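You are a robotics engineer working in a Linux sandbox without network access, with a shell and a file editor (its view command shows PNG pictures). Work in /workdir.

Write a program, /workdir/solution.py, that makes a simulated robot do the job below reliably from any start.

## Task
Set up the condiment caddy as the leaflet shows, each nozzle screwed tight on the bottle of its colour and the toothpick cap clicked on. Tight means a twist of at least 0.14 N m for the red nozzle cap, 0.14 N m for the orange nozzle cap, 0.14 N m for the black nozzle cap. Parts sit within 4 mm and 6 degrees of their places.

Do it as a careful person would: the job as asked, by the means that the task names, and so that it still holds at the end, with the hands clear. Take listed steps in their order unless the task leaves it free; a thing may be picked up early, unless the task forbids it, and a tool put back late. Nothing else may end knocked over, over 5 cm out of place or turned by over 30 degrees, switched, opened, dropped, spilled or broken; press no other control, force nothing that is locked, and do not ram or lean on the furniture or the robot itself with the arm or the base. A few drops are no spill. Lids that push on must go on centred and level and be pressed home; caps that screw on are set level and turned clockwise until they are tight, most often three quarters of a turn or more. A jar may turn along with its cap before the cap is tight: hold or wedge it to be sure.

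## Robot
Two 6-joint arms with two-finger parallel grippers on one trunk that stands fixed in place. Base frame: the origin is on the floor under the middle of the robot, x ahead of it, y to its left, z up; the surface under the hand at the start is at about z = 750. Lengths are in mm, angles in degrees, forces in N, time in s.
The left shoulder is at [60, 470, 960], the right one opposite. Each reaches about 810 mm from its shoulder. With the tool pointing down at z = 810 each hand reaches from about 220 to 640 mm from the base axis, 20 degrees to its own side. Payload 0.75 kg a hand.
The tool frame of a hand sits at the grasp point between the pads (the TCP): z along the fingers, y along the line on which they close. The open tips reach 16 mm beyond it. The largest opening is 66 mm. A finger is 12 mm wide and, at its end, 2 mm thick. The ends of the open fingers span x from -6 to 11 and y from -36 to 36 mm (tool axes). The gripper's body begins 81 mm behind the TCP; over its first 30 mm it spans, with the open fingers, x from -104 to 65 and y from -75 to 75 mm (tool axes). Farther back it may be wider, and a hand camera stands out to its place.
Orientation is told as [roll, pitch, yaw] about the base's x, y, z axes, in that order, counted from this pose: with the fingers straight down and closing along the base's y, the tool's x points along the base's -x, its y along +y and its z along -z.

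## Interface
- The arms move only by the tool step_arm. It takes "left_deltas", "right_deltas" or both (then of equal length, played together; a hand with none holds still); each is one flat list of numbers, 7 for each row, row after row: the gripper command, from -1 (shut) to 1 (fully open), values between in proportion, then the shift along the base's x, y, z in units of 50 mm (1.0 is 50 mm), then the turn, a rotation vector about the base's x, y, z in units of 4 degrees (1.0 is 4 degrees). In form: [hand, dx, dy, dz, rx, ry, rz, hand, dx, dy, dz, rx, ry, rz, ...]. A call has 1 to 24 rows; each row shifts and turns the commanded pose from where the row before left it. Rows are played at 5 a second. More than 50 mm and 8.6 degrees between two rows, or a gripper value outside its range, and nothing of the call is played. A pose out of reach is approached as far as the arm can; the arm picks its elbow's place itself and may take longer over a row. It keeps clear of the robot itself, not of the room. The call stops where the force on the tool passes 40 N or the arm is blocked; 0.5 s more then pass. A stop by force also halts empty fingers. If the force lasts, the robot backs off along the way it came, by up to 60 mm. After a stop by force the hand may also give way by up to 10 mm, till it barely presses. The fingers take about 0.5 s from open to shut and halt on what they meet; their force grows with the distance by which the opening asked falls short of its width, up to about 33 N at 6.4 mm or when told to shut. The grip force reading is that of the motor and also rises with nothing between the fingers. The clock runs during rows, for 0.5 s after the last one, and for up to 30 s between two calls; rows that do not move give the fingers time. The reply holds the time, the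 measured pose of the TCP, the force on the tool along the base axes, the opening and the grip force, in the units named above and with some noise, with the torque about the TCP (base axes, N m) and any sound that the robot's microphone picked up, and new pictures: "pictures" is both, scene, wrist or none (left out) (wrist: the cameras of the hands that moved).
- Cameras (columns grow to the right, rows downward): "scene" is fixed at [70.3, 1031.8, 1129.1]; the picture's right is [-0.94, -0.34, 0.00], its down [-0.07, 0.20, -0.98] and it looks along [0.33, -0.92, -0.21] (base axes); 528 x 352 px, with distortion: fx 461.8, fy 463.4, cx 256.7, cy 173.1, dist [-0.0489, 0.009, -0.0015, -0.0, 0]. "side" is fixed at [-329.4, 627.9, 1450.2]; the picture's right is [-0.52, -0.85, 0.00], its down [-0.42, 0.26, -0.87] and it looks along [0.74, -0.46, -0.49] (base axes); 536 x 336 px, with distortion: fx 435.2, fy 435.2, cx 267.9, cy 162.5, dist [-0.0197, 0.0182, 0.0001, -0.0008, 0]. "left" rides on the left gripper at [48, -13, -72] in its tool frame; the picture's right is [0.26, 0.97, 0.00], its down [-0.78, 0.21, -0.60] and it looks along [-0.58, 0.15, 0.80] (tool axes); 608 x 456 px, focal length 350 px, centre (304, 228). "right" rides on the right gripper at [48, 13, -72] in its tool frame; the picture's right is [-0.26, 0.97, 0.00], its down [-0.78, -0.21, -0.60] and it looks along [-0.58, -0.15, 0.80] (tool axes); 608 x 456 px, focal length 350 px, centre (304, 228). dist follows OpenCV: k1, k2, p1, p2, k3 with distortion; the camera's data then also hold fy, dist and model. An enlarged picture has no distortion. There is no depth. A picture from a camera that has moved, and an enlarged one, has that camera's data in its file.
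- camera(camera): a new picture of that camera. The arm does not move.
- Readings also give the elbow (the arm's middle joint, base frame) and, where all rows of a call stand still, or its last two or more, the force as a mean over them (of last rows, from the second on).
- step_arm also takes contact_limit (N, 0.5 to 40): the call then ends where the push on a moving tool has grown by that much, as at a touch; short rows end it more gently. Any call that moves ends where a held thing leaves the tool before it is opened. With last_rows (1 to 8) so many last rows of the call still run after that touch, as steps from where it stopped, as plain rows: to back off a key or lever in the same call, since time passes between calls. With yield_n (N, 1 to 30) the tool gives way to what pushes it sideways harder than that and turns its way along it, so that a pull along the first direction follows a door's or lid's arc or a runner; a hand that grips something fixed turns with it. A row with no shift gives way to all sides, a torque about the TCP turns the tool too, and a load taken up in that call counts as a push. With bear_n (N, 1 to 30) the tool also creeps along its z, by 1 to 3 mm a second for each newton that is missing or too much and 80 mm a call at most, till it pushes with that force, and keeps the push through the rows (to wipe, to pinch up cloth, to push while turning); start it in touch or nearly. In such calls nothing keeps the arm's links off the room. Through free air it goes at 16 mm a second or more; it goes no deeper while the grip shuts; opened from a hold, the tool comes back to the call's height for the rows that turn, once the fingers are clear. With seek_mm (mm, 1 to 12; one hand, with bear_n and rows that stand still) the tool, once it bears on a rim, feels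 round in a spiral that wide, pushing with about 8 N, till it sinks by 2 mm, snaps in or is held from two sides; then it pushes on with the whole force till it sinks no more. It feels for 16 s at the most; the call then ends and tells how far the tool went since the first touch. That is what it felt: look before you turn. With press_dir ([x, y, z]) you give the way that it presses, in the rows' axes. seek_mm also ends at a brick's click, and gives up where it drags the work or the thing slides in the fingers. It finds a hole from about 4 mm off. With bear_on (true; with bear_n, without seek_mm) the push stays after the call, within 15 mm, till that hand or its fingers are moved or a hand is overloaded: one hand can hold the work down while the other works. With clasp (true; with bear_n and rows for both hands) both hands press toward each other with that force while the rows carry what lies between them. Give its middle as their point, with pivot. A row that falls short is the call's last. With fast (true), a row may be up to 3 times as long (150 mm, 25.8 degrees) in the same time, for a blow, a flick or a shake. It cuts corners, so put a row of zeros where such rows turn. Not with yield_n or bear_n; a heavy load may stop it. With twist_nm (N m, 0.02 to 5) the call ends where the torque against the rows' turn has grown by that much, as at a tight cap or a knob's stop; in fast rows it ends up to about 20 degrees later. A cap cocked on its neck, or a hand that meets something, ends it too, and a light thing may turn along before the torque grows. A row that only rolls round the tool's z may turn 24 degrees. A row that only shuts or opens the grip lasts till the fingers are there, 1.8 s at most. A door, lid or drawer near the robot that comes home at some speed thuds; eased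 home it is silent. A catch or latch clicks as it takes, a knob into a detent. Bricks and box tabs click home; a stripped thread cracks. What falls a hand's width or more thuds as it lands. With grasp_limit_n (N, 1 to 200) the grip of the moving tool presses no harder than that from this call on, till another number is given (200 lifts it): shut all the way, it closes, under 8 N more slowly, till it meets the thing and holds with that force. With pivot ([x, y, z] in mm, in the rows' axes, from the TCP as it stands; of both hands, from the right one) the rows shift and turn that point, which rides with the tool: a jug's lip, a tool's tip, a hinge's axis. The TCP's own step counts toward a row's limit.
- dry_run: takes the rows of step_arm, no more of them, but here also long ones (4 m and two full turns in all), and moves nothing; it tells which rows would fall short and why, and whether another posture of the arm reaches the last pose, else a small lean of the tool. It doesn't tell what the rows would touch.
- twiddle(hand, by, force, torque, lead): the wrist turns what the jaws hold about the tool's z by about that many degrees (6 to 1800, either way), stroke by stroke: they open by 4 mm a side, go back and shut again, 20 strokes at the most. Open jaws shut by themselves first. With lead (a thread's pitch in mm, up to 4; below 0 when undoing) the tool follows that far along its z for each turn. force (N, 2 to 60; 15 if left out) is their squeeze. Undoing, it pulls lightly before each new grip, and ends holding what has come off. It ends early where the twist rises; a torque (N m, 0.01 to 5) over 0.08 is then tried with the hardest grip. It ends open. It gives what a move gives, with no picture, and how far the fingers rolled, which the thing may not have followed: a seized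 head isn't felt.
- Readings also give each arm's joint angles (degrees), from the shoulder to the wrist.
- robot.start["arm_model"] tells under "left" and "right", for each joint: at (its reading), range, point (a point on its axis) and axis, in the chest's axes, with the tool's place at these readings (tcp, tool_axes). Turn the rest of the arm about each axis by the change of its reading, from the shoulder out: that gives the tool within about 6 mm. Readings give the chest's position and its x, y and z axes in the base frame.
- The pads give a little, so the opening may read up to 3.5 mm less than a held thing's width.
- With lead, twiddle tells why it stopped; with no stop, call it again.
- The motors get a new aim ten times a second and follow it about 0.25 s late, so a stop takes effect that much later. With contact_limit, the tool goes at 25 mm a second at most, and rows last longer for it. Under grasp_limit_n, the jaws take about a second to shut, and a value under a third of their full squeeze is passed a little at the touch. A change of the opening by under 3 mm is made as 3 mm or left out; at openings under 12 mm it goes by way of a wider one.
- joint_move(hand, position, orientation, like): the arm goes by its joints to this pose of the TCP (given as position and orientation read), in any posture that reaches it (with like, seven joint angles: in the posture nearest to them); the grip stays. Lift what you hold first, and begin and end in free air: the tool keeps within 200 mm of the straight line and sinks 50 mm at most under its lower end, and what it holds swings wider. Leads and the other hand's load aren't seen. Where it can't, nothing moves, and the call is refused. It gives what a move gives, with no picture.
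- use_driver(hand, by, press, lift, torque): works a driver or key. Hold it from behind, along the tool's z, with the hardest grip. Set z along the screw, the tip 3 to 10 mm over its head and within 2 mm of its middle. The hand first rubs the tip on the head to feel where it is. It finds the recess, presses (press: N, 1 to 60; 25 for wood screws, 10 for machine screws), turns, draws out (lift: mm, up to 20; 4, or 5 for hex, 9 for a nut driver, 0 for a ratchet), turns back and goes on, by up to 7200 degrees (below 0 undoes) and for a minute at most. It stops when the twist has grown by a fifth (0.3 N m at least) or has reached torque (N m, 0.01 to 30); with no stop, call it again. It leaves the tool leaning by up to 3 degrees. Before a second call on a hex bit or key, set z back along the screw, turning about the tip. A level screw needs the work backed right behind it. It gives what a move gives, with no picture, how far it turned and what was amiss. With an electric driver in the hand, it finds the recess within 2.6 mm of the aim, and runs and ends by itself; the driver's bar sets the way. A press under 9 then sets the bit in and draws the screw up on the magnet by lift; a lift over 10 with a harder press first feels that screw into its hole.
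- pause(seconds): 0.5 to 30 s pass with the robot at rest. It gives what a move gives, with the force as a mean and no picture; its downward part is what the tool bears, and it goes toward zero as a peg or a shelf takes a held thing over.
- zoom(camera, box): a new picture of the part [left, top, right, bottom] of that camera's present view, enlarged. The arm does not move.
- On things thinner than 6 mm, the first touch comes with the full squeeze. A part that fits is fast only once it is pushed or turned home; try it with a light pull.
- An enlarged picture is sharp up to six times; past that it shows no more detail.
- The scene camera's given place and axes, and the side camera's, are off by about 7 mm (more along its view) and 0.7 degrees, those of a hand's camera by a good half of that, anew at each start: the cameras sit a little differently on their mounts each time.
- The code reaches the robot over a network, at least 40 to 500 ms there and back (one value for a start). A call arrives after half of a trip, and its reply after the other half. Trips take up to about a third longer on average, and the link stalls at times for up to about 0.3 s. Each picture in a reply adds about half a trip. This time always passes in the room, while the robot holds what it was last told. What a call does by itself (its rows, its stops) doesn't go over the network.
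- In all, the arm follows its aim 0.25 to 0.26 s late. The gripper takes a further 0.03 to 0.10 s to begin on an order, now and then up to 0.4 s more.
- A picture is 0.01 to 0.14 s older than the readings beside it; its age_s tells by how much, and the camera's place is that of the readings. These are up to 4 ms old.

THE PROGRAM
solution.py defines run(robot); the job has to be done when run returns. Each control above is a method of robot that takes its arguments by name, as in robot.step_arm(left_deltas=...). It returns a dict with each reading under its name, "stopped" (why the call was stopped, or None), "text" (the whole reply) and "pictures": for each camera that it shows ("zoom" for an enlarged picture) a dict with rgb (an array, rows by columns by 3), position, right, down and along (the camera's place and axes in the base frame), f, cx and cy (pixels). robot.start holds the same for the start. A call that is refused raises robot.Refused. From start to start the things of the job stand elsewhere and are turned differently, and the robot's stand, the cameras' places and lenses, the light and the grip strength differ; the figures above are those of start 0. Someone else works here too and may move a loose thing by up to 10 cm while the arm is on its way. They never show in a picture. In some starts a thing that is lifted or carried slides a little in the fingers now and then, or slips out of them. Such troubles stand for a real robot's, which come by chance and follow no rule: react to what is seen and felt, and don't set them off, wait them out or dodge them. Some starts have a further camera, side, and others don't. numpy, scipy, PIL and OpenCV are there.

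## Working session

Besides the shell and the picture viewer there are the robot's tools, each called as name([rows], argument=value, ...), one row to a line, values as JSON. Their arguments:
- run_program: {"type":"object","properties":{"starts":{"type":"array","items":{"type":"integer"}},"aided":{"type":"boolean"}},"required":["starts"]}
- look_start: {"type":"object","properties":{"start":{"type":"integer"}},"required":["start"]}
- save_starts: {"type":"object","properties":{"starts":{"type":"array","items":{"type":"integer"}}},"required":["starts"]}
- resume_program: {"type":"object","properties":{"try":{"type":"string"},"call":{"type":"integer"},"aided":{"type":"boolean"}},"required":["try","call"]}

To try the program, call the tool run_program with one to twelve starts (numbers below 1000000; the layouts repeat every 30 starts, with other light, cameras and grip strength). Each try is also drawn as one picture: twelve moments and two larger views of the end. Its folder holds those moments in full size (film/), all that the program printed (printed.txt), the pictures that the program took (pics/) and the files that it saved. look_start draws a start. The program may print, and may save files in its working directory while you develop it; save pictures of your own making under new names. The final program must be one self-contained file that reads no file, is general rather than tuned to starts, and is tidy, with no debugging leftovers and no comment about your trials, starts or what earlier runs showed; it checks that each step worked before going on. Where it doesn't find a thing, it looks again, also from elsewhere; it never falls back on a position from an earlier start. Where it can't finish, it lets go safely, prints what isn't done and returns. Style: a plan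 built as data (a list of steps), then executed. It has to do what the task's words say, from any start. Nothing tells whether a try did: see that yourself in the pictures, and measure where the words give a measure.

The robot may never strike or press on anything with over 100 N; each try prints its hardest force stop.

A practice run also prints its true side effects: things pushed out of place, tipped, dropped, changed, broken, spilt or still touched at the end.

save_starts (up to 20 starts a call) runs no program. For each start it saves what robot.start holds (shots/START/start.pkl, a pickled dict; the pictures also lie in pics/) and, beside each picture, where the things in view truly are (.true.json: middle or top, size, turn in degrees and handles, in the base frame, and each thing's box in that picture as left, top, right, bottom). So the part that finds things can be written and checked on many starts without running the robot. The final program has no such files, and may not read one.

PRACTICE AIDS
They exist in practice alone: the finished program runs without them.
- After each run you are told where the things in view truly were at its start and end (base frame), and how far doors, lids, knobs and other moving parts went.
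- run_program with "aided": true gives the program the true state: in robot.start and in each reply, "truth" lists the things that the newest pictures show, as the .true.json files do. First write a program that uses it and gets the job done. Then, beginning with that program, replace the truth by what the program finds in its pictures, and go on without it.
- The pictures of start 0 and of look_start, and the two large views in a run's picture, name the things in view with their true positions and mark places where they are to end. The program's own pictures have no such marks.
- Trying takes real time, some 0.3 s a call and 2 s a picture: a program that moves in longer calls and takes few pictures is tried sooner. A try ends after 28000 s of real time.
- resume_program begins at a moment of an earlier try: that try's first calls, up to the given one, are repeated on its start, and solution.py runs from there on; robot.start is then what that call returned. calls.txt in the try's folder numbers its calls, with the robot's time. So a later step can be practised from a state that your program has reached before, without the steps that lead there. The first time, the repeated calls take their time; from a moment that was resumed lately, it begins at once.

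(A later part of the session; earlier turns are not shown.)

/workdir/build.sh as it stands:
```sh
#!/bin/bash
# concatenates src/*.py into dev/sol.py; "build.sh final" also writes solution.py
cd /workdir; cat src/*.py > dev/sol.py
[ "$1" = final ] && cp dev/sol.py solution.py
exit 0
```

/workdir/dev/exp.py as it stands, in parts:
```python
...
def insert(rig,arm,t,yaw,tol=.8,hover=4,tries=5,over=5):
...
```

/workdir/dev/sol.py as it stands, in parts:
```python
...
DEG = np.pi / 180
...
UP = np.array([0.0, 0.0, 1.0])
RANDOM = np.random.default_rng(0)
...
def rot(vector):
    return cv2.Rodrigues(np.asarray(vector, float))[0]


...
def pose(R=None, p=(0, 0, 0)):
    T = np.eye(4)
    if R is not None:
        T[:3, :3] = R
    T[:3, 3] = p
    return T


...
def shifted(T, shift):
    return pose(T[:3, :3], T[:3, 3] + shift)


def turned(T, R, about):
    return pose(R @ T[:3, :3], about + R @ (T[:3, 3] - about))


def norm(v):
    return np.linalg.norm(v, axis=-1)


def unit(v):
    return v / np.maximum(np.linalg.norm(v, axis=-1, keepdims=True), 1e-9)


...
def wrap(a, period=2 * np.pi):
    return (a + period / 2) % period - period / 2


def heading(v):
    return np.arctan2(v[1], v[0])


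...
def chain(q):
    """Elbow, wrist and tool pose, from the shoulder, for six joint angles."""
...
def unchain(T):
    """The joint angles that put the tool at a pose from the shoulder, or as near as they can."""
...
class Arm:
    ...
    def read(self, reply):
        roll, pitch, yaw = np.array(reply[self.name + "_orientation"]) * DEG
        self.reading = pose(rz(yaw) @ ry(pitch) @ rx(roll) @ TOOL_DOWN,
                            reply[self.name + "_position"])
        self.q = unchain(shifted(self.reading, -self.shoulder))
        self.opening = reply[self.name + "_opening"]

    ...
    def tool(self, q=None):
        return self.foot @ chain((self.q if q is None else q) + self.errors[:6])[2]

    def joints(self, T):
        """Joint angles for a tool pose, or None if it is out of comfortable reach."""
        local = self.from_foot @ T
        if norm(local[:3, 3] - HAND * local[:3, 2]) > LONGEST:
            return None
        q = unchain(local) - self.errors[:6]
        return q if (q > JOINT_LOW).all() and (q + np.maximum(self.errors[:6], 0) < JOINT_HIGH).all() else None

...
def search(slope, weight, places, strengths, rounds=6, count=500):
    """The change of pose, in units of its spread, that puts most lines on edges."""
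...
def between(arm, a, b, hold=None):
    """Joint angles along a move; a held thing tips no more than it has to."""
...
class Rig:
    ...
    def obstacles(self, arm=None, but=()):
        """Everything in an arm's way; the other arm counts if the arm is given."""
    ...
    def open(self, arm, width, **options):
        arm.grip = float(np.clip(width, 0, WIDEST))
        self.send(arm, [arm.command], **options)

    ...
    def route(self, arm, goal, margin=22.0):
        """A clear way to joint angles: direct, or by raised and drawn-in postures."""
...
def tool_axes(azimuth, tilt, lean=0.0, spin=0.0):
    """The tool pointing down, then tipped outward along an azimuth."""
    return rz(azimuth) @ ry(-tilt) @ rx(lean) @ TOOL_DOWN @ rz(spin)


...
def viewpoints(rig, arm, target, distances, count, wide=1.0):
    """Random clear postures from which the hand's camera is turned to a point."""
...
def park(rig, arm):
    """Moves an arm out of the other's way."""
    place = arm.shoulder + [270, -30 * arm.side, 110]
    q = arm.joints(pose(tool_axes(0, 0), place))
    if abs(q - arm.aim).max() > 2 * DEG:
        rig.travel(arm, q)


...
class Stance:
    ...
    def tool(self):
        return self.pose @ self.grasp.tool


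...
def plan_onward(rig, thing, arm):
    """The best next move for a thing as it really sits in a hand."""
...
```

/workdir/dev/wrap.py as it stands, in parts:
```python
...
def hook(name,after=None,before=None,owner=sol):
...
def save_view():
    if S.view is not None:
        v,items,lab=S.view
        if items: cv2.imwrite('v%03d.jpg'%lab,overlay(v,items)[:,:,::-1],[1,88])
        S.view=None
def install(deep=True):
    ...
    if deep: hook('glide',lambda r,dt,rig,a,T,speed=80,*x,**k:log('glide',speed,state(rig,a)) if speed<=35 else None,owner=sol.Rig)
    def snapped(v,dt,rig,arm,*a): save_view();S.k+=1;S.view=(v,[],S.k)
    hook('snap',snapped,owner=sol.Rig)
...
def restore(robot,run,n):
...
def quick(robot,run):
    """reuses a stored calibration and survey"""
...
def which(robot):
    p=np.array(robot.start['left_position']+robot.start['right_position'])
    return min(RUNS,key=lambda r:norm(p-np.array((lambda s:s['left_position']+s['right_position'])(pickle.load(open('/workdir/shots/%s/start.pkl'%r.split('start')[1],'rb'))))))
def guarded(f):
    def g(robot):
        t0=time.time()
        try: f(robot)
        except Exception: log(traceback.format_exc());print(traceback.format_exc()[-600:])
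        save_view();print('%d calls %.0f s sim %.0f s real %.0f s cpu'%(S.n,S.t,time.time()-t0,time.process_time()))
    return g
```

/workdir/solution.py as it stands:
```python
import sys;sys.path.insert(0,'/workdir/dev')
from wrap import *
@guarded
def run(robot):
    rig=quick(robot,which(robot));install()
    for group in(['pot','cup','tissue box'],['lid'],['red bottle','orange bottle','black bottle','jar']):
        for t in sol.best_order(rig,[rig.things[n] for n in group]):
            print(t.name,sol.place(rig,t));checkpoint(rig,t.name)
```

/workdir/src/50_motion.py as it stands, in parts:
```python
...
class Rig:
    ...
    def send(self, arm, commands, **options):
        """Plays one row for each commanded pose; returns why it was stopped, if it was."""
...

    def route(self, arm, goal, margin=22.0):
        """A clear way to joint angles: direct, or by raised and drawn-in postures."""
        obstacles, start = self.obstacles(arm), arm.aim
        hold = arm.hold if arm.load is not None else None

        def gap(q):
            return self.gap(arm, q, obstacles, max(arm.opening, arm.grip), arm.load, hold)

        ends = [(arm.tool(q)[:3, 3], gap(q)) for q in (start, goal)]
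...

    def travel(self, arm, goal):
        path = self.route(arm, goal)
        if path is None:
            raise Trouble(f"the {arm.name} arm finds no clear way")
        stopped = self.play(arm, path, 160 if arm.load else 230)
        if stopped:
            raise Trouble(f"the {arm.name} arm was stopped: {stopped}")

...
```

```bash
cd /workdir/runs && cut -c1-170 019_start5/log.txt | head -75
```

```text
   0     0  PLAN pot 2.1 R tilt 30 z42 x0 op 66 at [ 324. -237.  750.] seat R tilt 30 z42 x0 op 66 at [450.  49. 758.] 1s
   4    15  v001 pot 0.88/85 d [-0.4 -0.4 -0.1] [0.1 0.  0. ] err [-0.4 -0.4 -0.1]
   7    18  v002 pot 0.86/76 d [-0.   0.3  0.3] [0.2 0.2 0. ] err [-0.4 -0.   0.3]
   8    20  glide 35 miss [0.8 2.3 3.5] F [1.1, 1.9, 3.3] M [-0.12, 0.24, -0.06] op 65.9
  10    22  settled [ 1.4 -0.5 -0.3]
  11    24  shut pot miss [ 1.4 -0.8 -0.4] F [1.6, 1.3, 5.9] M [-0.16, 0.0, 0.0] op 53.4
  13    26  v003 pot 0.83/74 d [-0.2 -0.1  0.2] [ 0.   0.4 -0. ] err [ 0.2 -0.2  0.6]
  13    26  ONWARD pot seat R tilt 30 z42 x0 op 66 at [450.  49. 758.] 1.5 0s
  16    34  v004 pot 0.77/74 d [-1.5 -1.  -0.7] [-0.3  1.5 -0.1] err [-0.  -0.4 -0. ]
  16    34  v004 caddy 0.96/132 d [-0.4 -0.3  0. ] [-0.1  0.1  0. ] err [-0.4 -0.3  0. ]
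  28    52  settled [-0.5 -2.6 -4.3]
  29    54  glide 25 miss [-0.6 -1.6 -2.1] F [-5.2, -7.7, 1.3] M [0.06, -0.08, 0.06] op 53.4
  30    56  glide 35 miss [ 0.4 -0.4  4.5] F [-10.8, -13.5, 9.7] M [-0.27, 0.08, -0.18] op 53.4
  30    56  let go miss [ 0.4 -0.4  4.5] F [-10.8, -13.5, 9.7] M [-0.27, 0.08, -0.18] op 53.4
  34    60   v005 caddy 0.95/254 d [ 0.1  0.1 -0.1] [ 0.  0. -0.] err [-0.3 -0.2 -0.1]
  34    60   v005 pot 0.85/71 d [ 0.  -0.4 -0.1] [-1.3  1.9 -0. ] err [-0.5 -0.8 -0.1]
  34    60  CHECK pot True [1.5 0.1 2.3] true off seat [0. 0. 0.] tilt 0.0 yaw -179.0
  34    60  CHECKPOINT pot
  34    60  PLAN cup 0.1 R tilt 10 z73 x0 op 64 at [ 564. -188.  750.] seat R tilt 10 z73 x0 op 58 at [450. -27. 758.] 0s
  37    67  v006 cup 0.76/110 d [ 0.4 -0.7 -1. ] [-0.2  0.4  0. ] err [ 0.4 -0.7 -1. ]
  40    70  v007 cup 0.74/136 d [-0.3 -0.1  0.1] [-0.1  0.  -0. ] err [ 0.2 -0.8  0.1]
  41    72  glide 35 miss [-3.4  1.5  0.8] F [-1.2, -0.7, 3.4] M [-0.09, 0.28, 0.0] op 65.9
  45    77  settled [-0.1  0.2 -1.2]
  46    79  shut cup miss [ 0.4  0.3 -1.5] F [-7.3, -3.7, 2.8] M [0.0, 0.34, 0.0] op 43.0
  48    81  v008 cup 0.75/144 d [ 0.  -0.3  0.6] [-0.1 -0.1 -0.1] err [ 0.1 -1.   0.2]
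  48    81  ONWARD cup seat R tilt 10 z73 x0 op 58 at [450. -27. 758.] 0.0 0s
  51    85  v009 cup 0.76/143 d [ 0.3  0.3 -0.2] [ 0.  -0.   0.1] err [-0.2 -0.6  0.6]
  51    85  v009 caddy 0.89/136 d [ 0.2 -0.1  0.3] [-0.   0.4  0.1] err [-0.1 -0.3  0.3]
  63   104  settled [-1.2  0.3 -0.6]
  64   106  glide 25 miss [-0.1  1.   4.8] F [-1.5, -1.6, 2.6] M [-0.14, 0.28, -0.05] op 43.0
  65   107  glide 35 miss [-0.3  0.5  5.2] F [1.4, 0.9, 5.6] M [-0.22, 0.17, -0.07] op 43.0
  65   107  let go miss [-0.3  0.5  5.2] F [1.4, 0.9, 5.6] M [-0.22, 0.17, -0.07] op 43.0
  69   111   v010 caddy 0.87/155 d [-0.2 -0.1  0.2] [0.  0.3 0. ] err [-0.3 -0.4  0.2]
  69   111   v010 cup 0.77/100 d [-0.7  1.1 -0. ] [-0.  0.  0.] err [ 0.2 -0.1 -0. ]
  69   111  CHECK cup True [ 1.3 -0.   0.3] true off seat [-1. -1.  0.] tilt 0.0 yaw 74.0
  69   111  CHECKPOINT cup
  69   111  PLAN tissue box 0.2 R tilt 0 z47 x0 op 44 at [ 340. -384.  750.] seat R tilt 0 z47 x0 op 38 at [ 451. -121.  758.] 0s
  72   116  v011 tissue box 0.95/76 d [-0.3 -0.2  1.2] [0.1 0.1 0. ] err [-0.3 -0.2  1.2]
  75   120  v012 tissue box 0.94/108 d [-0.   0.   0.9] [-0.   0.   0.1] err [-0.3 -0.2  0.9]
  76   122  glide 35 miss [-1.4 -1.8 -0.3] F [0.6, -0.8, 4.6] M [0.0, 0.31, -0.07] op 44.2
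  78   124  settled [ 0.4 -1.  -0.6]
  79   125  shut tissue box miss [ 0.2 -0.7 -0.7] F [0.4, -0.3, 4.7] M [-0.05, 0.22, -0.06] op 22.6
  81   127  v013 tissue box 0.91/98 d [ 0.3 -1.   0. ] [ 0.6  0.1 -0.1] err [-0.2 -1.1  0.5]
  81   127  ONWARD tissue box seat R tilt 1 z47 x0 op 38 at [ 451. -121.  758.] 0.1 0s
  84   134  v014 tissue box 0.90/98 d [-0.8 -0.8  0.1] [ 0. -0. -0.] err [ 0.1 -0.7  0.7]
  84   134  v014 caddy 0.92/93 d [0.3 0.2 0.2] [-0.1 -0.  -0.2] err [-0.1 -0.2  0.2]
  94   149  settled [-0.   0.5 -1. ]
  95   150  glide 25 miss [ 0.5 -0.6 -2. ] F [-0.8, -0.7, 3.6] M [-0.09, 0.24, -0.03] op 22.6
  96   152  glide 35 miss [1.5 0.2 5. ] F [-0.3, -0.4, 11.9] M [-0.42, 0.45, -0.02] op 22.6
  96   152  let go miss [1.5 0.2 5. ] F [-0.3, -0.4, 11.9] M [-0.42, 0.45, -0.02] op 22.6
 100   155   v015 caddy 0.89/169 d [ 0.1 -0.2  0.4] [-0.1 -0.  -0. ] err [ 0.  -0.4  0.4]
 100   155   v015 tissue box 0.89/56 d [1.5 0.2 0.8] [-0.6  0.3 -0.2] err [ 0.3 -1.1  0.9]
 100   155  CHECK tissue box True [1.2 0.2 0.6] true off seat [-1.   1.  -0.1] tilt 0.0 yaw 0.0
 100   155  CHECKPOINT tissue box
 100   155  PLAN lid 1.3 R tilt 30 z20 x0 op 36 at [ 459. -242.  750.] seat R tilt 30 z20 x0 op 30 at [451.  49. 804.] 1s
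 103   159  v016 lid 0.86/86 d [-0.7 -1.2  0.7] [ 0.2 -0.1  0. ] err [-0.7 -1.2  0.7]
 106   162  v017 lid 0.05/86 0.06/81 d [-12.1   7.2   1.8] [-0.2 -0.3 -0. ] err [-96.9  48.8   1.8]
 106   162  RECOVER the lid is not where it should be
 110   168  LOCATE lid
 119   181   recognise lid True [450.  45. 817.] true [545.0, -284.0, 763.0]
 119   181  PLAN lid 1.1 L tilt 10 z20 x0 op 36 at [450.  45. 804.] seat L tilt 10 z20 x0 op 30 at [451.  49. 804.] 1s
 123   190  v021 lid 0.13/25 0.13/25 d [-0.2  4.3  0. ] [ 0.   0.1 -0. ] err [-93.3 333.8  54.2]
 123   190  RECOVER the lid is not where it should be
 126   194  LOCATE lid
 135   206   recognise lid False False true [545.0, -284.0, 763.0]
 144   219   recognise lid False False true [545.0, -284.0, 763.0]
 183   268   recognise lid True [ 544. -285.  763.] true [545.0, -284.0, 763.0]
 183   268  PLAN lid 1.2 R tilt 30 z20 x0 op 36 at [ 544. -285.  750.] seat R tilt 30 z20 x0 op 30 at [451.  49. 804.] 0s
 186   274  v042 lid 0.88/84 d [-0.8 -0.2  0.4] [-0.1 -0.2  0. ] err [-0.3 -1.   0.5]
 189   277  v043 lid 0.86/90 d [-0.3  0.1  0.6] [-0.1 -0.1 -0. ] err [-0.6 -0.9  0.7]
 190   279  glide 35 miss [ 0.4  0.8 -0.3] F [-7.6, -3.1, 4.4] M [-0.12, 0.16, -0.21] op 35.5
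 191   280  shut lid miss [3.1 1.2 1.7] F [-2.6, -0.2, 5.1] M [-0.16, 0.17, -0.17] op 14.9
 193   282  v044 lid 0.85/67 d [ 0.  -0.7 -1.9] [ 0.   0.6 -0. ] err [-1.1 -0.6  0.6]
 193   282  ONWARD lid seat R tilt 31 z20 x0 op 30 at [451.  49. 804.] 0.3 0s
 196   288  v045 lid 0.79/67 d [-0.9 -0.1 -0.1] [-0.1  0.  -0. ] err [-0.2 -1.3 -0.1]
```

```bash
cd /workdir/runs && grep -h -E "CHECK |raised|!!" 019_start{0,3,5,12}/log.txt | cut -c1-150 | uniq -f2 | head -60; grep -E "PLAN|ONWARD" 019_start12/log.txt | cut -c1-150 | uniq -f2 | tail -12
```

```text
  34    58  CHECK pot True [ 1.1 -0.1  0.2] true off seat [0.2 1.4 0. ] tilt 0.0 yaw 121.0
  69   105  CHECK cup True [ 0.8 -0.4  0.6] true off seat [0.2 1.7 0. ] tilt 0.0 yaw 120.0
 100   147  CHECK tissue box True [1.5 0.8 1.2] true off seat [ 0.2  0.4 -0.1] tilt 0.0 yaw 0.0
 131   191  CHECK lid True [0.8 1.3 0.5] true off seat [ 0.   0.  -0.1] tilt 0.0 yaw 119.0
 164   237  CHECK jar True [ 2.3 -2.4  3.9] true off seat [-1.2 -0.3  0. ] tilt 0.0 yaw 165.0
 195   278  CHECK black bottle True [ 1.7 -0.2  0.9] true off seat [-1.2  0.5  0. ] tilt 0.0 yaw 1.0
 227   327  CHECK orange bottle True [1.9 0.5 0.2] true off seat [0.7 1.4 0. ] tilt 0.0 yaw 0.0
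 258   372  CHECK red bottle True [ 2.3 -1.2  0.9] true off seat [-1.3  0.2  0. ] tilt 0.0 yaw 0.0
  30    50  CHECK pot True [0.4 0.  1.4] true off seat [-0.  -1.8  0. ] tilt 0.0 yaw -60.0
  61    91  CHECK tissue box True [0.9 0.3 0.3] true off seat [-0.3 -1.4 -0.1] tilt 0.0 yaw 0.0
  86   123  CHECK cup True [ 0.3 -1.1  0.6] true off seat [-1.1 -0.2  0. ] tilt 0.0 yaw 60.0
 117   162  CHECK lid True [1.  1.  1.7] true off seat [ 0.8 -0.6 -0.1] tilt 0.0 yaw 165.0
 148   206  CHECK jar True [ 0.7 -0.6  2. ] true off seat [ 0.8 -0.3  0. ] tilt 0.0 yaw -45.0
 191   269  CHECK black bottle True [ 0.8 -0.3  1.3] true off seat [ 0.1 -1.   0. ] tilt 0.0 yaw 0.0
 222   312  CHECK orange bottle True [ 0.6 -0.6  0.6] true off seat [ 0.4 -0.9  0. ] tilt 0.0 yaw 0.0
 247   349  CHECK red bottle True [ 1.1 -0.2  1.8] true off seat [-1.2 -0.5  0. ] tilt 0.0 yaw -1.0
  34    60  CHECK pot True [1.5 0.1 2.3] true off seat [0. 0. 0.] tilt 0.0 yaw -179.0
  69   111  CHECK cup True [ 1.3 -0.   0.3] true off seat [-1. -1.  0.] tilt 0.0 yaw 74.0
 100   155  CHECK tissue box True [1.2 0.2 0.6] true off seat [-1.   1.  -0.1] tilt 0.0 yaw 0.0
 206   301  CHECK lid True [0.6 0.4 2.6] true off seat [-0.  -1.  -0.1] tilt 0.0 yaw 9.0
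 229   334  CHECK jar True [ 3.  -2.5  3.7] true off seat [1. 0. 0.] tilt 0.0 yaw 134.0
 259   378  CHECK black bottle True [ 2.3 -0.6  1.5] true off seat [-1. -1.  0.] tilt 0.0 yaw -1.0
 292   424  CHECK orange bottle True [ 1.5 -0.8  0.5] true off seat [ 1. -2.  0.] tilt 0.0 yaw -0.0
 323   469  CHECK red bottle True [ 1.1 -1.4  0.7] true off seat [1. 1. 0.] tilt 0.0 yaw 0.0
  15    31  settle raised the right arm cannot reach
  55    91  CHECK tissue box True [1.8 0.2 0.3] true off seat [ 1.8  0.6 -0.1] tilt 0.0 yaw 0.0
  84   132  CHECK pot True [0.5 0.1 0.5] true off seat [-0.2  0.6  0. ] tilt 0.0 yaw -134.0
 113   169  CHECK cup True [ 1.7 -0.2  0.9] true off seat [ 1.8 -0.7  0. ] tilt 0.0 yaw -16.0
 140   203  CHECK lid True [0.7 0.7 0.3] true off seat [-0.7  0.7 -0.1] tilt 0.0 yaw 134.0
 171   243  CHECK red bottle True [ 0.3 -0.4  0.9] true off seat [ 0. -1.  0.] tilt 0.0 yaw 1.0
 198   278  CHECK jar True [ 0.9 -0.6  2.2] true off seat [0.3 0.3 0. ] tilt 0.0 yaw 150.0
 249   352  CHECK black bottle True [1.5 0.2 1. ] true off seat [0.2 0.4 0. ] tilt 0.0 yaw 1.0
 140   203  PLAN red bottle 0.7 R tilt 20 z78 x0 op 66 at [313. 117. 750.] seat R tilt 20 z78 x0 op 60 at [399. -96. 758.] 0s
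 152   218  ONWARD red bottle seat R tilt 19 z78 x0 op 60 at [399. -96. 758.] 0.2 0s
 171   243  PLAN jar 0.8 R tilt 30 z48 x0 op 52 at [ 425. -302.  750.] seat R tilt 30 z48 x0 op 46 at [597. -95. 758.] 0s
 185   260  ONWARD jar seat R tilt 30 z48 x0 op 46 at [597. -95. 758.] 0.3 0s
 198   278  PLAN black bottle 4.0 L tilt 30 z78 x0 op 66 at [625.  92. 750.] table L tilt 30 z78 x0 op 60 at [344. 124. 750.] 1s
 209   293  ONWARD black bottle table L tilt 30 z78 x0 op 60 at [344. 124. 750.] 0.6 0s
 217   305  PLAN black bottle 0.7 R tilt 30 z78 x0 op 66 at [345. 123. 750.] seat R tilt 30 z78 x0 op 60 at [531. -95. 758.] 0s
 228   322  ONWARD black bottle seat R tilt 29 z78 x0 op 60 at [531. -95. 758.] 0.4 0s
 249   352  PLAN orange bottle 3.0 L tilt 0 z78 x0 op 66 at [415. 379. 750.] table L tilt 0 z78 x0 op 60 at [280. 124. 750.] 0s
 260   367  ONWARD orange bottle table L tilt 0 z78 x0 op 60 at [280. 124. 750.] 0.0 0s
 268   378  PLAN orange bottle 0.9 R tilt 20 z78 x0 op 66 at [278. 124. 750.] seat R tilt 20 z78 x0 op 60 at [466. -95. 758.] 0s
 282   400  ONWARD orange bottle seat R tilt 19 z78 x0 op 60 at [466. -95. 758.] 0.3 0s
```

```bash
cd /workdir/dev && python3 -c "
import pickle
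s=pickle.load(open('/workdir/shots/5/start.pkl','rb'));print(s['arm_model']['right']['range'],s['arm_model']['right']['at'])"; sed -n 1,16p ../runs/019_start12/log.txt | cut -c1-160; head -5 ../runs/019_start12/calls.txt | cut -c1-250; cat > d1.py <<'E'
from wrap import *
import types
r=types.SimpleNamespace(start={},Refused=Exception)
rig=restore(r,'019_start12',293);a=rig.arms[1];t=a.load
k,s=sol.plan_onward(rig,t,a);g=a.joints(shifted(s.tool,76*UP));print(a.aim/DEG,g/DEG)
print([x is None for x in (between(a,a.aim,g,a.hold),between(a,a.aim,g))])
E
python3 d1.py
```

```text
[[-175.0, 175.0], [-104.0, 70.0], [0.0, 0.0], [2.0, 178.0], [-175.0, 175.0], [-105.0, 126.0], [-175.0, 175.0]] [51.43, 13.68, 0.0, 75.25, 0.14, 91.85, 51.12]
   0     0  PLAN tissue box 2.6 R tilt 40 z47 x20 op 44 at [ 354. -404.  750.] seat R tilt 40 z47 x20 op 38 at [576.  -6. 758.] 0s
   4    15  v001 tissue box 0.94/67 d [ 0.9 -0.8  0.3] [ 0.1 -0.1  0. ] err [ 0.9 -0.8  0.3]
   7    18  v002 tissue box 0.87/82 d [0.4 0.  0.9] [-0.1 -0.   0.3] err [ 1.3 -0.8  0.9]
   8    20  glide 35 miss [0.3 0.2 0.9] F [6.7, 1.5, -0.7] M [-0.08, 0.25, 0.06] op 44.0
   9    21  shut tissue box miss [0.2 0.3 0.7] F [2.5, 1.2, -0.6] M [0.0, 0.21, 0.0] op 22.6
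  11    22  v003 tissue box 0.81/58 d [ 0.3 -0.2  0. ] [ 0.5 -0.  -0.9] err [ 1.5 -1.3 -0. ]
  11    22  ONWARD tissue box seat R tilt 40 z47 x20 op 38 at [576.  -6. 758.] 1.1 0s
  15    31  v004 tissue box 0.87/66 d [ 0.5  0.6 -2. ] [ 3.2 -1.4 -0.5] err [ 0.9  1.9 -0.9]
  15    31  v004 caddy 0.89/108 d [ 0.2 -0.2  0.7] [-0.1  0.2  0.1] err [ 0.2 -0.2  0.7]
  15    31  settle raised the right arm cannot reach
  15    31  RECOVER the right arm cannot reach
  16    32  ONWARD tissue box table R tilt 39 z47 x20 op 38 at [ 544. -500.  750.] 0.6 1s
  19    40  v005 tissue box 0.79/64 d [ 0.6 -1.1  1. ] [-0.2  0.5  0.1] err [ 3.4 -1.9 -0.1]
  20    42  glide 25 miss [-3.3 -2.9  2.2] F [-10.1, -1.3, 20.3] M [-0.23, 0.19, -0.11] op 22.6
  20    42  let go miss [-3.3 -2.9  2.2] F [-10.1, -1.3, 20.3] M [-0.23, 0.19, -0.11] op 22.6
  24    46  v006 tissue box 0.95/61 d [-1.9  2.2  2.1] [-0.3 -0.1  1.4] err [1.6 0.3 2.2]
1 12.5 s step_arm
2 14.3 s step_arm
3 15.1 s step_arm
4 15.2 s camera
5 17.2 s step_arm
[  72.26   51.3    48.31   -7.43   62.59 -146.43] [  46.86   32.42   72.2   -11.8    61.9  -125.29]
[False, False]
```

```bash
cd /workdir/dev && cat >> d1.py <<'E'
ob=rig.obstacles(a)
print([round(rig.gap(a,q,ob,a.opening,t,a.hold)) for q in [a.aim]+between(a,a.aim,g,a.hold)])
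print(a.tool(a.aim)[:3,3],a.joints(a.tool(a.aim)),[a.joints(shifted(a.tool(a.aim),UP*z)) is not None for z in(0,20,50,100)])
l=rig.arms[0];print(l.tool()[:3,3])
for i in range(3): print(rig.route(a,g) is not None)
E
python3 d1.py; tail -22 ../runs/019_start12/log.txt | head -8 | cut -c1-200; grep -n "^ 28[0-9]" ../runs/019_start12/log.txt | head -8| cut -c1-200
```

```text
[  72.26   51.3    48.31   -7.43   62.59 -146.43] [  46.86   32.42   72.2   -11.8    61.9  -125.29]
[False, False]
[28, 21, 14, 18, 23, 26, 18, 12, -2, -1, 0, 3, -4, 4, 5, 8, 13, 19]
[275.64 121.19 859.92] [ 1.26  0.9   0.84 -0.13  1.09 -2.56] [True, True, True, False]
[ 333.24  441.38 1076.8 ]
False
False
False
 282   400  RECOVER the right arm finds no clear way
 283   403  ONWARD orange bottle seat R tilt 19 z78 x0 op 60 at [466. -95. 758.] 0.3 0s
 283   403  RECOVER the right arm finds no clear way
 284   406  ONWARD orange bottle seat R tilt 19 z78 x0 op 60 at [466. -95. 758.] 0.3 0s
 284   406  RECOVER the right arm finds no clear way
 285   408  ONWARD orange bottle seat R tilt 19 z78 x0 op 60 at [466. -95. 758.] 0.3 0s
 285   408  RECOVER the right arm finds no clear way
 286   411  ONWARD orange bottle seat R tilt 19 z78 x0 op 60 at [466. -95. 758.] 0.3 0s
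167: 280   398  shut orange bottle miss [1.1 2.2 1.8] F [-6.0, -16.8, 1.1] M [0.16, -0.13, 0.03] op 45.3
168: 282   400  v054 orange bottle 0.69/123 d [ 0.2 -0.5  0.6] [ 0.  -1.1 -0. ] err [-0.5 -1.2 -0.9]
169: 282   400  ONWARD orange bottle seat R tilt 19 z78 x0 op 60 at [466. -95. 758.] 0.3 0s
170: 282   400  RECOVER the right arm finds no clear way
171: 283   403  ONWARD orange bottle seat R tilt 19 z78 x0 op 60 at [466. -95. 758.] 0.3 0s
172: 283   403  RECOVER the right arm finds no clear way
173: 284   406  ONWARD orange bottle seat R tilt 19 z78 x0 op 60 at [466. -95. 758.] 0.3 0s
174: 284   406  RECOVER the right arm finds no clear way
```

```bash
cd /workdir && python3 - <<'E'
p='src/50_motion.py';s=open(p).read()
i=s.index('    def route(self');j=s.index('    def travel(self')
s=s[:i]+'''    def route(self, arm, goal):
        """A clear way to joint angles: direct, or by postures that are tried at random."""
        obstacles, start = self.obstacles(arm), arm.aim
        hold = arm.hold if arm.load is not None else None

        def gap(q):
            return self.gap(arm, q, obstacles, max(arm.opening, arm.grip), arm.load, hold)

        ends = [(arm.tool(q)[:3, 3], gap(q)) for q in (start, goal)]

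        def leg(a, b, margin):
            path = between(arm, a, b, hold)
            for k in RANDOM.permutation(len(path or [])):
                here = arm.tool(path[k])[:3, 3]
                needed = min([margin] + [room - 2 + 0.15 * norm(here - end) for end, room in ends])
                if gap(path[k]) < needed:
                    return None
            return path

        def wander(q, reach, stray):
            T = arm.tool(q)
            inward = unit((arm.shoulder - T[:3, 3]) * (1 - UP))
            shift = RANDOM.uniform(0.2, 1) * UP + RANDOM.uniform() ** 2 * inward + RANDOM.normal(0, stray, 3)
            turn = RANDOM.normal(0, stray, 3) * (UP + 0.4 * (1 - UP) * (hold is None))
            return arm.joints(shifted(turned(T, rot(turn), T[:3, 3]), reach * shift))

        direct = leg(start, goal, 22)
        if direct:
            return direct
        trees = [[start]], [[goal]]
        for attempt in range(900):
            margin, mine, theirs = max(22 - attempt / 25, 7), trees[attempt % 2], trees[1 - attempt % 2]
            way = mine[RANDOM.integers(len(mine)) if attempt % 4 > 1 and attempt > 30 else 0]
            via = wander(way[-1], RANDOM.uniform(30, min(60 + 5 * attempt, 280)), min(0.15 + attempt / 150, 0.6))
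            step = via is not None and leg(way[-1], via, margin)
            if step:
                mine.append(way + step)
                for other in sorted(theirs, key=lambda other: norm(other[-1] - via))[:3]:
                    across = leg(via, other[-1], margin)
                    if across:
                        path = mine[-1] + across[:-1] + other[::-1]
                        return path[::-1][1:] if attempt % 2 else path[1:]
        return None

'''+s[j:]
open(p,'w').write(s)
p='dev/wrap.py';s=open(p).read()
s=s.replace("    def snapped(","""    S.raw=[]
    def sent(r,dt,rig,a,cs,**k): S.raw.append(dict(n=S.n,arm=a.name,cmd=np.array([unchain(shifted(T,-a.shoulder)) for T in cs]),q=a.q,aim=a.aim,F=rig.reply[a.name+'_wrist_force']+rig.reply[a.name+'_wrist_torque'],load=a.load and a.load.name,stop=r,bias=a.bias,sense=a.sense))
    hook('send',sent,owner=sol.Rig)
    def snapped(""")
s=s.replace("        save_view();print(","        pickle.dump(getattr(S,'raw',[]),open('raw.pkl','wb'))\n        save_view();print(")
open(p,'w').write(s)
open('solution.py','w').write('''import sys;sys.path.insert(0,'/workdir/dev')
from wrap import *
@guarded
def run(robot):
    rig=quick(robot,which(robot));install();a=rig.arms[1];park(rig,rig.arms[0])
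    c=rig.things['caddy'].middle
    # random postures
    for q in viewpoints(rig,a,c,(240,400),24): view=rig.travel(a,q);rig.send(a,[a.command]*2)
    for p,tilt in((c+[0,0,160],0),(c+[40,90,160],30)):
        T=pose(tool_axes(heading(p-a.shoulder),tilt*DEG),p);q=a.joints(T);rig.travel(a,q)
        def raw(qs): rig.send(a,[shifted(chain(x)[2],a.shoulder) for x in qs])
        # slow triangle on all joints
        for k in list(range(1,9))+list(range(7,-9,-1))+list(range(-7,9,1)): raw([q+k*.25*DEG*np.array([1,1,-1,1,1,1])])
        # same approach with different lengths and speeds
        for amp,n in((3,1),(3,1),(3,3),(3,3),(3,8),(3,8),(1.8,2),(1.8,2),(1.8,5),(1.8,5)):
            d=amp*DEG*np.array([1,1,-1,1,1,1]);raw([q-d/2,q-d]);raw([q-d*(1-k/n) for k in range(1,n+1)]+[q]);raw([q]*3)
        a.aim=q
''')
E
./build.sh; cd dev; python3 d1.py | tail -3
```

```text
True
True
True
```

run_program(starts=[5,12], aided=true)

```text
start 5: the program ran to its end; ended at 201 s after 162 calls; force stops 0; side effects: none; picture: runs/020_start5/film.png
truly, at the start (base frame, mm): condiment caddy middle [409.0, -42.0, 767.0], turned -90.0 degrees; handle board middle [606.0, 247.0, 813.0], turned -101.0 degrees; table number middle [557.0, 256.0, 793.0], turned -101.0 degrees; chilli sauce bottle middle [284.0, 409.0, 810.0], turned -161.0 degrees; tomato sauce bottle middle [282.0, 253.0, 810.0], turned -144.0 degrees; soy sauce bottle middle [414.0, 351.0, 810.0], turned -151.0 degrees; relish pot middle [326.0, -236.0, 776.0], turned -75.0 degrees; pot lid middle [461.0, -241.0, 763.0], turned 25.0 degrees; chopstick cup middle [566.0, -188.0, 795.0], turned -22.0 degrees; chopstick bundle middle [271.0, -16.0, 763.0], turned 172.0 degrees; toothpick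 jar middle [430.0, -370.0, 781.0], turned 12.0 degrees; tissue box middle [341.0, -383.0, 781.0], turned -40.0 degrees; red nozzle cap middle [367.0, 176.0, 762.0], turned -5.0 degrees; orange nozzle cap middle [244.0, 127.0, 762.0], turned -136.0 degrees; black nozzle cap middle [467.0, 162.0, 762.0], turned -167.0 degrees; toothpick jar cap middle [263.0, -336.0, 757.0], turned 98.0 degrees
truly, at the end (base frame, mm): condiment caddy middle [409.0, -42.0, 767.0], turned -90.0 degrees; handle board middle [606.0, 247.0, 813.0], turned -101.0 degrees; table number middle [557.0, 256.0, 793.0], turned -101.0 degrees; chilli sauce bottle middle [284.0, 409.0, 810.0], turned -161.0 degrees; tomato sauce bottle middle [282.0, 253.0, 810.0], turned -144.0 degrees; soy sauce bottle middle [414.0, 351.0, 810.0], turned -151.0 degrees; relish pot middle [326.0, -236.0, 776.0], turned -75.0 degrees; pot lid middle [461.0, -241.0, 763.0], turned 25.0 degrees; chopstick cup middle [566.0, -188.0, 795.0], turned -22.0 degrees; chopstick bundle middle [271.0, -16.0, 763.0], turned 172.0 degrees; toothpick jar middle [430.0, -370.0, 781.0], turned 12.0 degrees; tissue box middle [341.0, -383.0, 781.0], turned -40.0 degrees; red nozzle cap middle [367.0, 176.0, 762.0], turned -5.0 degrees; orange nozzle cap middle [244.0, 127.0, 762.0], turned -136.0 degrees; black nozzle cap middle [467.0, 162.0, 762.0], turned -167.0 degrees; toothpick jar cap middle [263.0, -336.0, 757.0], turned 98.0 degrees
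    reply = self.call("step_arm", **{arm.name + "_deltas": list(map(float, rows))}, **options)
  File "/workdir/dev/sol.py", line 998, in call
    self.reply = getattr(self.robot, control)(**arguments)
                 ~~~~~~~~~~~~~~~~~~~~~~~~~~~~^^^^^^^^^^^^^
  File "/workdir/dev/wrap.py", line 11, in g
    r=f(**k);S.n+=1;S.t=r.get('time',S.t)
           ~~~~~~~~~~~~^^
Refused: row 1 steps farther than a row can; nothing moved

161 calls 201 s sim 185 s real 8 s cpu

start 12: the program ran to its end; ended at 82 s after 49 calls; force stops 0; side effects: none; picture: runs/020_start12/film.png
truly, at the start (base frame, mm): condiment caddy middle [497.0, -47.0, 767.0], turned 1.0 degrees; handle board middle [640.0, 284.0, 813.0], turned -88.0 degrees; table number middle [590.0, 283.0, 793.0], turned -88.0 degrees; chilli sauce bottle middle [311.0, 119.0, 810.0], turned -47.0 degrees; tomato sauce bottle middle [411.0, 382.0, 810.0], turned 132.0 degrees; soy sauce bottle middle [623.0, 97.0, 810.0], turned 135.0 degrees; relish pot middle [463.0, -402.0, 776.0], turned 170.0 degrees; pot lid middle [431.0, -183.0, 763.0], turned -15.0 degrees; chopstick cup middle [553.0, -296.0, 795.0], turned -39.0 degrees; chopstick bundle middle [309.0, -30.0, 763.0], turned -172.0 degrees; toothpick jar middle [426.0, -299.0, 781.0], turned 70.0 degrees; tissue box middle [355.0, -401.0, 781.0], turned 9.0 degrees; red nozzle cap middle [290.0, 208.0, 762.0], turned 95.0 degrees; orange nozzle cap middle [469.0, 289.0, 762.0], turned -62.0 degrees; black nozzle cap middle [425.0, 92.0, 762.0], turned 144.0 degrees; toothpick jar cap middle [299.0, -181.0, 757.0], turned 28.0 degrees
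truly, at the end (base frame, mm): condiment caddy middle [497.0, -47.0, 767.0], turned 1.0 degrees; handle board middle [640.0, 284.0, 813.0], turned -88.0 degrees; table number middle [590.0, 283.0, 793.0], turned -88.0 degrees; chilli sauce bottle middle [311.0, 119.0, 810.0], turned -47.0 degrees; tomato sauce bottle middle [411.0, 382.0, 810.0], turned 132.0 degrees; soy sauce bottle middle [623.0, 97.0, 810.0], turned 135.0 degrees; relish pot middle [463.0, -402.0, 776.0], turned 170.0 degrees; pot lid middle [431.0, -183.0, 763.0], turned -15.0 degrees; chopstick cup middle [553.0, -296.0, 795.0], turned -39.0 degrees; chopstick bundle middle [309.0, -30.0, 763.0], turned -172.0 degrees; toothpick jar middle [426.0, -299.0, 781.0], turned 70.0 degrees; tissue box middle [355.0, -401.0, 781.0], turned 9.0 degrees; red nozzle cap middle [290.0, 208.0, 762.0], turned 95.0 degrees; orange nozzle cap middle [469.0, 289.0, 762.0], turned -62.0 degrees; black nozzle cap middle [425.0, 92.0, 762.0], turned 144.0 degrees; toothpick jar cap middle [299.0, -181.0, 757.0], turned 28.0 degrees
1056, in gap
    return self.gap(arm, q, obstacles, max(arm.opening, arm.grip), arm.load, hold)
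           ~~~~~~~~^^^^^^^^^^^^^^^^^^^^^^^^^^^^^^^^^^^^^^^^^^^^^^^^^^^^^^^^^^^^^^^
  File "/workdir/dev/sol.py", line 1044, in gap
    centres, radii = arm.balls(q, arm.opening if opening is None else opening)
                     ~~~~~~~~~^^^^^^^^^^^^^^^^^^^^^^^^^^^^^^^^^^^^^^^^^^^^^^^^
  File "/workdir/dev/sol.py", line 506, in balls
    elbow, wrist, T = chain(q + self.errors[:6])
                            ~~^~~~~~~~~~~~~~~~~
TypeError: unsupported operand type(s) for +: 'NoneType' and 'float'

49 calls 82 s sim 85 s real 9 s cpu
```

```bash
cd /workdir/dev && cat > j1.py <<'E'
from exp import *
R=[r for r in pickle.load(open('../runs/020_start5/raw.pkl','rb')) if r['arm']=='right']
print(len(R));base=R[48]['aim']
i0=49
for r in R[i0:i0+40:2]: print(((r['cmd'][-1]-base)/DEG).round(2),((r['q']-r['cmd'][-1])/DEG).round(2),r['F'])
print()
for k,r in enumerate(R[i0+40:i0+70]):
    if k%3: print(k//3,len(r['cmd']),((r['q']-r['cmd'][-1])/DEG).round(2),chain(r['q'])[2][:3,3].round(1))
print(base/DEG)
E
python3 j1.py
```

```text
160
[ 0.25  0.25 -0.25  0.25  0.25  0.25] [-0.31 -0.8   1.54  0.64 -0.58 -0.4 ] [-10.2, -13.6, -2.7, 0.14, -0.24, -0.01]
[ 0.75  0.75 -0.75  0.75  0.75  0.75] [-0.43 -0.89  1.56  0.69 -0.36 -0.51] [-10.9, -12.5, -1.0, 0.14, -0.23, 0.02]
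[ 1.25  1.25 -1.25  1.25  1.25  1.25] [-0.48 -1.    1.92  0.83 -0.8  -0.37] [-3.1, -3.5, 1.1, -0.09, -0.05, 0.02]
[ 1.75  1.75 -1.75  1.75  1.75  1.75] [-0.19 -0.85  1.58  0.3  -0.64 -0.14] [-8.5, -11.6, -1.8, 0.05, -0.13, -0.01]
[ 1.75  1.75 -1.75  1.75  1.75  1.75] [-0.13 -0.54  1.25  0.82 -0.49 -0.07] [-0.3, 0.2, 1.4, -0.12, 0.2, -0.03]
[ 1.25  1.25 -1.25  1.25  1.25  1.25] [-0.16  0.05  0.67  1.17 -0.25 -0.12] [4.5, 6.1, 2.6, -0.17, 0.22, -0.01]
[ 0.75  0.75 -0.75  0.75  0.75  0.75] [-0.19  0.53  0.69  1.16 -0.17 -0.07] [-4.2, -6.3, -3.0, 0.25, -0.11, -0.02]
[ 0.25  0.25 -0.25  0.25  0.25  0.25] [-0.04  1.03  0.31  0.84  0.09  0.08] [8.6, 10.5, 0.6, -0.14, 0.22, 0.01]
[-0.25 -0.25  0.25 -0.25 -0.25 -0.25] [ 0.    1.52  0.43  0.92 -0.07  0.01] [3.0, 4.2, -4.5, 0.15, -0.01, -0.03]
[-0.75 -0.75  0.75 -0.75 -0.75 -0.75] [ 0.1   1.13  0.56  0.86 -0.06  0.12] [12.6, 15.6, 0.3, -0.1, 0.21, 0.0]
[-1.25 -1.25  1.25 -1.25 -1.25 -1.25] [-0.12  1.45  0.29  0.94  0.23  0.01] [7.3, 8.8, -1.7, 0.1, -0.04, -0.03]
[-1.75 -1.75  1.75 -1.75 -1.75 -1.75] [-0.15  1.29  0.5   1.11  0.09 -0.02] [10.3, 11.1, -0.7, -0.03, 0.16, 0.0]
[-1.75 -1.75  1.75 -1.75 -1.75 -1.75] [-0.29  1.26  0.51  0.61  0.04 -0.32] [14.9, 16.1, 1.6, -0.26, 0.09, 0.05]
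[-1.25 -1.25  1.25 -1.25 -1.25 -1.25] [-0.4   0.67  1.14  0.72 -0.33 -0.47] [1.7, 2.3, -2.7, 0.1, -0.15, 0.03]
[-0.75 -0.75  0.75 -0.75 -0.75 -0.75] [-0.47  0.14  0.65  0.6  -0.23 -0.45] [7.9, 8.5, 3.4, -0.23, 0.1, 0.03]
[-0.25 -0.25  0.25 -0.25 -0.25 -0.25] [-0.33 -0.34  0.86  0.51 -0.21 -0.21] [-8.3, -9.2, -2.4, 0.11, -0.27, 0.0]
[ 0.25  0.25 -0.25  0.25  0.25  0.25] [-0.31 -0.52  1.09  0.65 -0.21 -0.29] [-10.9, -12.9, -2.1, 0.13, -0.25, 0.02]
[ 0.75  0.75 -0.75  0.75  0.75  0.75] [-0.49 -0.9   1.4   0.86 -0.62 -0.38] [-4.3, -4.1, 0.9, -0.06, -0.08, 0.01]
[ 1.25  1.25 -1.25  1.25  1.25  1.25] [-0.28 -0.63  1.13  0.43 -0.45 -0.24] [-8.3, -11.4, -1.3, 0.06, -0.2, 0.03]
[ 1.75  1.75 -1.75  1.75  1.75  1.75] [-0.26 -0.63  1.11  0.4  -0.3  -0.19] [-10.2, -12.4, -1.7, 0.05, -0.12, 0.01]

0 2 [-0.2  -1.    1.95  0.47 -0.69 -0.7 ] [345.1 424.4 -33.3]
0 3 [-0.24 -0.99  1.94  0.57 -0.69 -0.64] [345.2 424.4 -33.3]
1 2 [-0.05 -1.02  2.71  0.58 -1.45 -0.28] [343.6 425.4 -37.1]
1 3 [-0.09 -1.07  2.81  0.57 -1.6  -0.22] [344.  425.3 -37.1]
2 4 [-0.24 -0.5   1.2   0.56 -0.67 -0.24] [346.7 426.2 -34.2]
2 3 [-0.27 -0.48  1.17  0.66 -0.66 -0.27] [346.7 426.3 -34.2]
3 4 [-0.29 -0.06  0.45  0.48 -0.05 -0.16] [347.5 426.  -34.5]
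3 3 [-0.3  -0.04  0.38  0.58 -0.01 -0.18] [347.4 426.2 -34.3]
4 9 [-0.27 -0.52  0.96  0.68 -0.11 -0.25] [345.9 425.5 -32.7]
4 3 [-0.26 -0.54  1.02  0.68 -0.15 -0.24] [345.8 425.5 -32.8]
5 9 [-0.29 -0.75  1.27  0.76 -0.5  -0.19] [346.1 425.8 -32.1]
5 3 [-0.28 -0.73  1.24  0.76 -0.5  -0.18] [346.1 425.9 -32.2]
6 3 [-0.22 -0.24  0.64  0.58 -0.06 -0.2 ] [346.4 426.2 -33.7]
6 3 [-0.24 -0.22  0.58  0.68 -0.03 -0.22] [346.3 426.4 -33.6]
7 3 [-0.08 -0.73  1.24  0.57 -0.27 -0.47] [344.6 426.1 -32.2]
7 3 [-0.1  -0.72  1.23  0.77 -0.29 -0.2 ] [344.3 426.5 -32.2]
8 6 [-0.41  0.07 -0.17  0.48  0.45 -0.37] [348.7 425.6 -32.5]
8 3 [-0.44  0.09 -0.22  0.58  0.47 -0.4 ] [348.7 425.7 -32.4]
9 6 [-0.22 -0.1   1.23  0.6  -0.49 -0.11] [345.8 425.7 -38.1]
9 3 [-0.22 -0.11  1.2   0.7  -0.47 -0.12] [345.6 425.9 -37.9]
[50.39 43.81 47.77  1.44 88.25  4.1 ]
```

```bash
cd /workdir/dev && cat > j2.py <<'E'
from exp import *
for run in('020_start5','020_start12'):
    R=[r for r in pickle.load(open(f'../runs/{run}/raw.pkl','rb')) if r['arm']=='right'][:49]
    rows=[(R[i-1],R[i]) for i in range(1,len(R)) if len(R[i]['cmd'])==2 and abs(R[i]['cmd'][0]-R[i]['cmd'][1]).max()<1e-9]
    E=np.array([(b['q']-b['cmd'][-1])/DEG for a,b in rows]);Sn=np.array([b['sense'] for a,b in rows]);Q=np.array([b['q'] for a,b in rows])
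    print(run,len(rows),'moved while resting',np.abs(np.array([(b['q']-a['q'])/DEG for a,b in rows])).mean(0).round(2))
    for j in range(6):
        tq=[]
        for q in Q:
            e,w,T=chain(q);f=lambda q:(lambda e,w,T:(w[2]+.5*(T[2,3]-w[2])+.5*e[2]))(*chain(q));tq.append((f(q+1e-4*np.eye(6)[j])-f(q))/1e-4/500)
        A=np.c_[-Sn[:,j],np.ones(len(Q)),tq];c=np.linalg.lstsq(A[:,:2],E[:,j],rcond=None)[0];c2=np.linalg.lstsq(A,E[:,j],rcond=1e-3)[0]
        print('  J%d fr %.2f bias %.2f res %.2f | with gravity'%(j+1,*c,(A[:,:2]@c-E[:,j]).std()),c2.round(2),'res %.2f'%(A@c2-E[:,j]).std())
E
python3 j2.py
```

```text
020_start5 24 moved while resting [0.03 0.11 0.22 0.15 0.2  0.12]
  J1 fr -0.05 bias -0.31 res 0.32 | with gravity [-0.05 -0.31  0.  ] res 0.32
  J2 fr 0.45 bias 0.25 res 0.72 | with gravity [ 0.67 -1.96 -2.16] res 0.64
  J3 fr 0.14 bias 0.07 res 1.04 | with gravity [0.15 4.94 8.47] res 1.02
  J4 fr 0.11 bias 0.70 res 0.88 | with gravity [0.33 0.69 8.1 ] res 0.79
  J5 fr 0.17 bias 0.49 res 1.00 | with gravity [ 0.02  0.44 -7.66] res 0.97
  J6 fr 0.11 bias -0.52 res 0.96 | with gravity [ 0.11 -0.52  0.  ] res 0.96
020_start12 24 moved while resting [0.04 0.08 0.17 0.14 0.13 0.1 ]
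  J1 fr 0.02 bias -0.16 res 0.29 | with gravity [ 0.02 -0.16  0.  ] res 0.29
  J2 fr 0.59 bias 0.43 res 0.38 | with gravity [ 0.77 -1.65 -1.86] res 0.28
  J3 fr 0.29 bias 0.16 res 0.44 | with gravity [ 0.3  -2.57 -4.59] res 0.43
  J4 fr 0.17 bias 0.49 res 0.71 | with gravity [0.31 0.44 3.46] res 0.69
  J5 fr 0.07 bias 0.33 res 0.49 | with gravity [0.13 0.42 6.1 ] res 0.46
  J6 fr 0.18 bias -0.32 res 0.67 | with gravity [ 0.18 -0.32  0.  ] res 0.67
```

```bash
cd /workdir/dev && cat > j3.py <<'E'
from exp import *
for run in('020_start5','020_start12'):
    R=[r for r in pickle.load(open(f'../runs/{run}/raw.pkl','rb')) if r['arm']=='right'][:49]
    rows=[R[i] for i in range(1,len(R)) if len(R[i]['cmd'])==2 and abs(R[i]['cmd'][0]-R[i]['cmd'][1]).max()<1e-9]
    s=pickle.load(open('/workdir/shots/%s/start.pkl'%run[9:],'rb'));print(run,s['right_orientation'])
    def grav(q):
        f=lambda q:(lambda e,w,T:np.array([e[2],w[2],T[2,3]]))(*chain(q));return np.array([(f(q+1e-4*np.eye(6)[j])-f(q))/1e-4/500 for j in range(6)])
    G=[grav(r['q']) for r in rows]
    def res(x,show=False):
        out=[]
        for r,g in zip(rows,G):
            T=chain(r['cmd'][-1])[2];c=unchain(shifted(T@pose(rot(x[:3]*DEG)),x[3:6]))
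            out.append((r['q']-c)/DEG+x[6:12]*r['sense']+g@x[12:15]*[1,1,1,x[15],x[15],x[15]])
        if show: print('  rms',np.std(out,0).round(2),'mean',np.mean(out,0).round(2))
        return np.r_[np.ravel(out),x[12:]*.02]
    x=least_squares(res,np.r_[np.zeros(15),1],loss='soft_l1',f_scale=.3).x;print('  rot',x[:3],'shift',x[3:6],'fr',x[6:12],'grav',x[12:]);res(x,True)
E
python3 j3.py
```

```text
020_start5 [-0.5, 0.6, 0.3]
  rot [-0.9  -0.79  0.08] shift [-0.14 -1.05  7.72] fr [0.1  0.81 0.25 0.15 0.08 0.28] grav [ 3.11 -0.64  0.82  2.22]
  rms [0.22 0.38 0.58 0.19 0.35 0.34] mean [ 0.03  0.01  0.08 -0.04 -0.04 -0.02]
020_start12 [-0.3, 0.8, 0.1]
  rot [-0.4  -0.93 -0.01] shift [0.39 0.31 6.53] fr [0.02 0.73 0.25 0.23 0.08 0.19] grav [0.83 0.4  0.35 3.07]
  rms [0.1  0.17 0.26 0.19 0.22 0.27] mean [ 0.03 -0.02  0.    0.02  0.01 -0.01]
```

```bash
cd /workdir/runs && for s in 0 3 5 12; do awk '/ONWARD/{n=$4" "$5; on=1} /PLAN/{on=0} on&&/settled/{c=$1-p; printf "%s(%d) %s %s %s", n,c,$4,$5,$6; getline; printf " -> %s %s %s %s\n",$6,$7,$8,$9} {p=$1}' 019_start$s/log.txt; done | sed 's/ seat//; s/ F$//' | paste - - | column -t -s$'\t' | cut -c1-170
```

```text
bash: column: command not found
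```

```bash
cd /workdir/runs && python3 - <<'E'
import re
for s in(0,3,5,12):
    on=False;prev=0;out=[]
    L=open(f'019_start{s}/log.txt').read().split('\n')
    for i,l in enumerate(L[:-1]):
        if 'ONWARD' in l: on=True;name=l.split()[3]
        if 'PLAN' in l: on=False
        if on and 'settled' in l: out.append('%s(%d) %s->%s'%(name[:4],(int(l[:4])-prev)//2,re.sub(r' +',' ',l[l.index('['):]),re.search(r'(\S+) *\] F',L[i+1])[1]))
        if l[:4].strip().isdigit(): prev=int(l[:4])
    print(s,' | '.join(out))
E
```

```text
0 pot(6) [-0.8 -1.2 -3.8]->1. | cup(6) [ 1.1 -0.8 -1.3]->3.2 | tiss(6) [-0.9 -0.5 -0.7]->2.4 | lid(6) [ 0.6 -0.3 -0.9]->4.9 | jar(6) [-0.2 -0.1 0.7]->0.5 | blac(6) [-0.4 -0.8 -0.2]->-0.7 | oran(6) [1.5 0.3 1.1]->3. | red(6) [-1.2 1.9 -8.4]->2.3
3 pot(2) [ 0.1 0. -0.4]->-0.3 | tiss(6) [0.9 0.2 0.8]->0.3 | cup(3) [ 0.2 -0.4 0. ]->0.6 | lid(6) [-0.1 -0.3 0.1]->4.8 | jar(6) [-1.8 -0.1 -3.9]->2.1 | blac(2) [ 0.1 -0.4 -1.3]->1.8 | oran(6) [-1.3 0.1 -1.9]->2.6 | red(3) [-0. -0.2 -0.3]->2.6
5 pot(6) [-0.5 -2.6 -4.3]->-2.1 | cup(6) [-1.2 0.3 -0.6]->4.8 | tiss(5) [-0. 0.5 -1. ]->-2. | lid(2) [-0.5 -0. 0.9]->5.2 | jar(2) [-0.1 -0.1 0.8]->0.7 | blac(5) [-0. -0.5 0. ]->2.3 | oran(5) [-0.4 -0.2 0.2]->2.1 | red(6) [ 0.5 -0. -0.9]->0.2
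12 tiss(6) [-1.1 -1.9 -5.6]->2.1 | pot(3) [-0.3 0.5 -0. ]->6.5 | cup(2) [-0.2 -0.5 0. ]->-0.5 | lid(4) [0. 0.4 1.3]->4.7 | red(5) [-0.4 -0.5 -0.4]->-0.7 | jar(2) [-0.5 -0.1 -0.4]->1. | blac(6) [-0.8 -0.6 -1.1]->2.2
```

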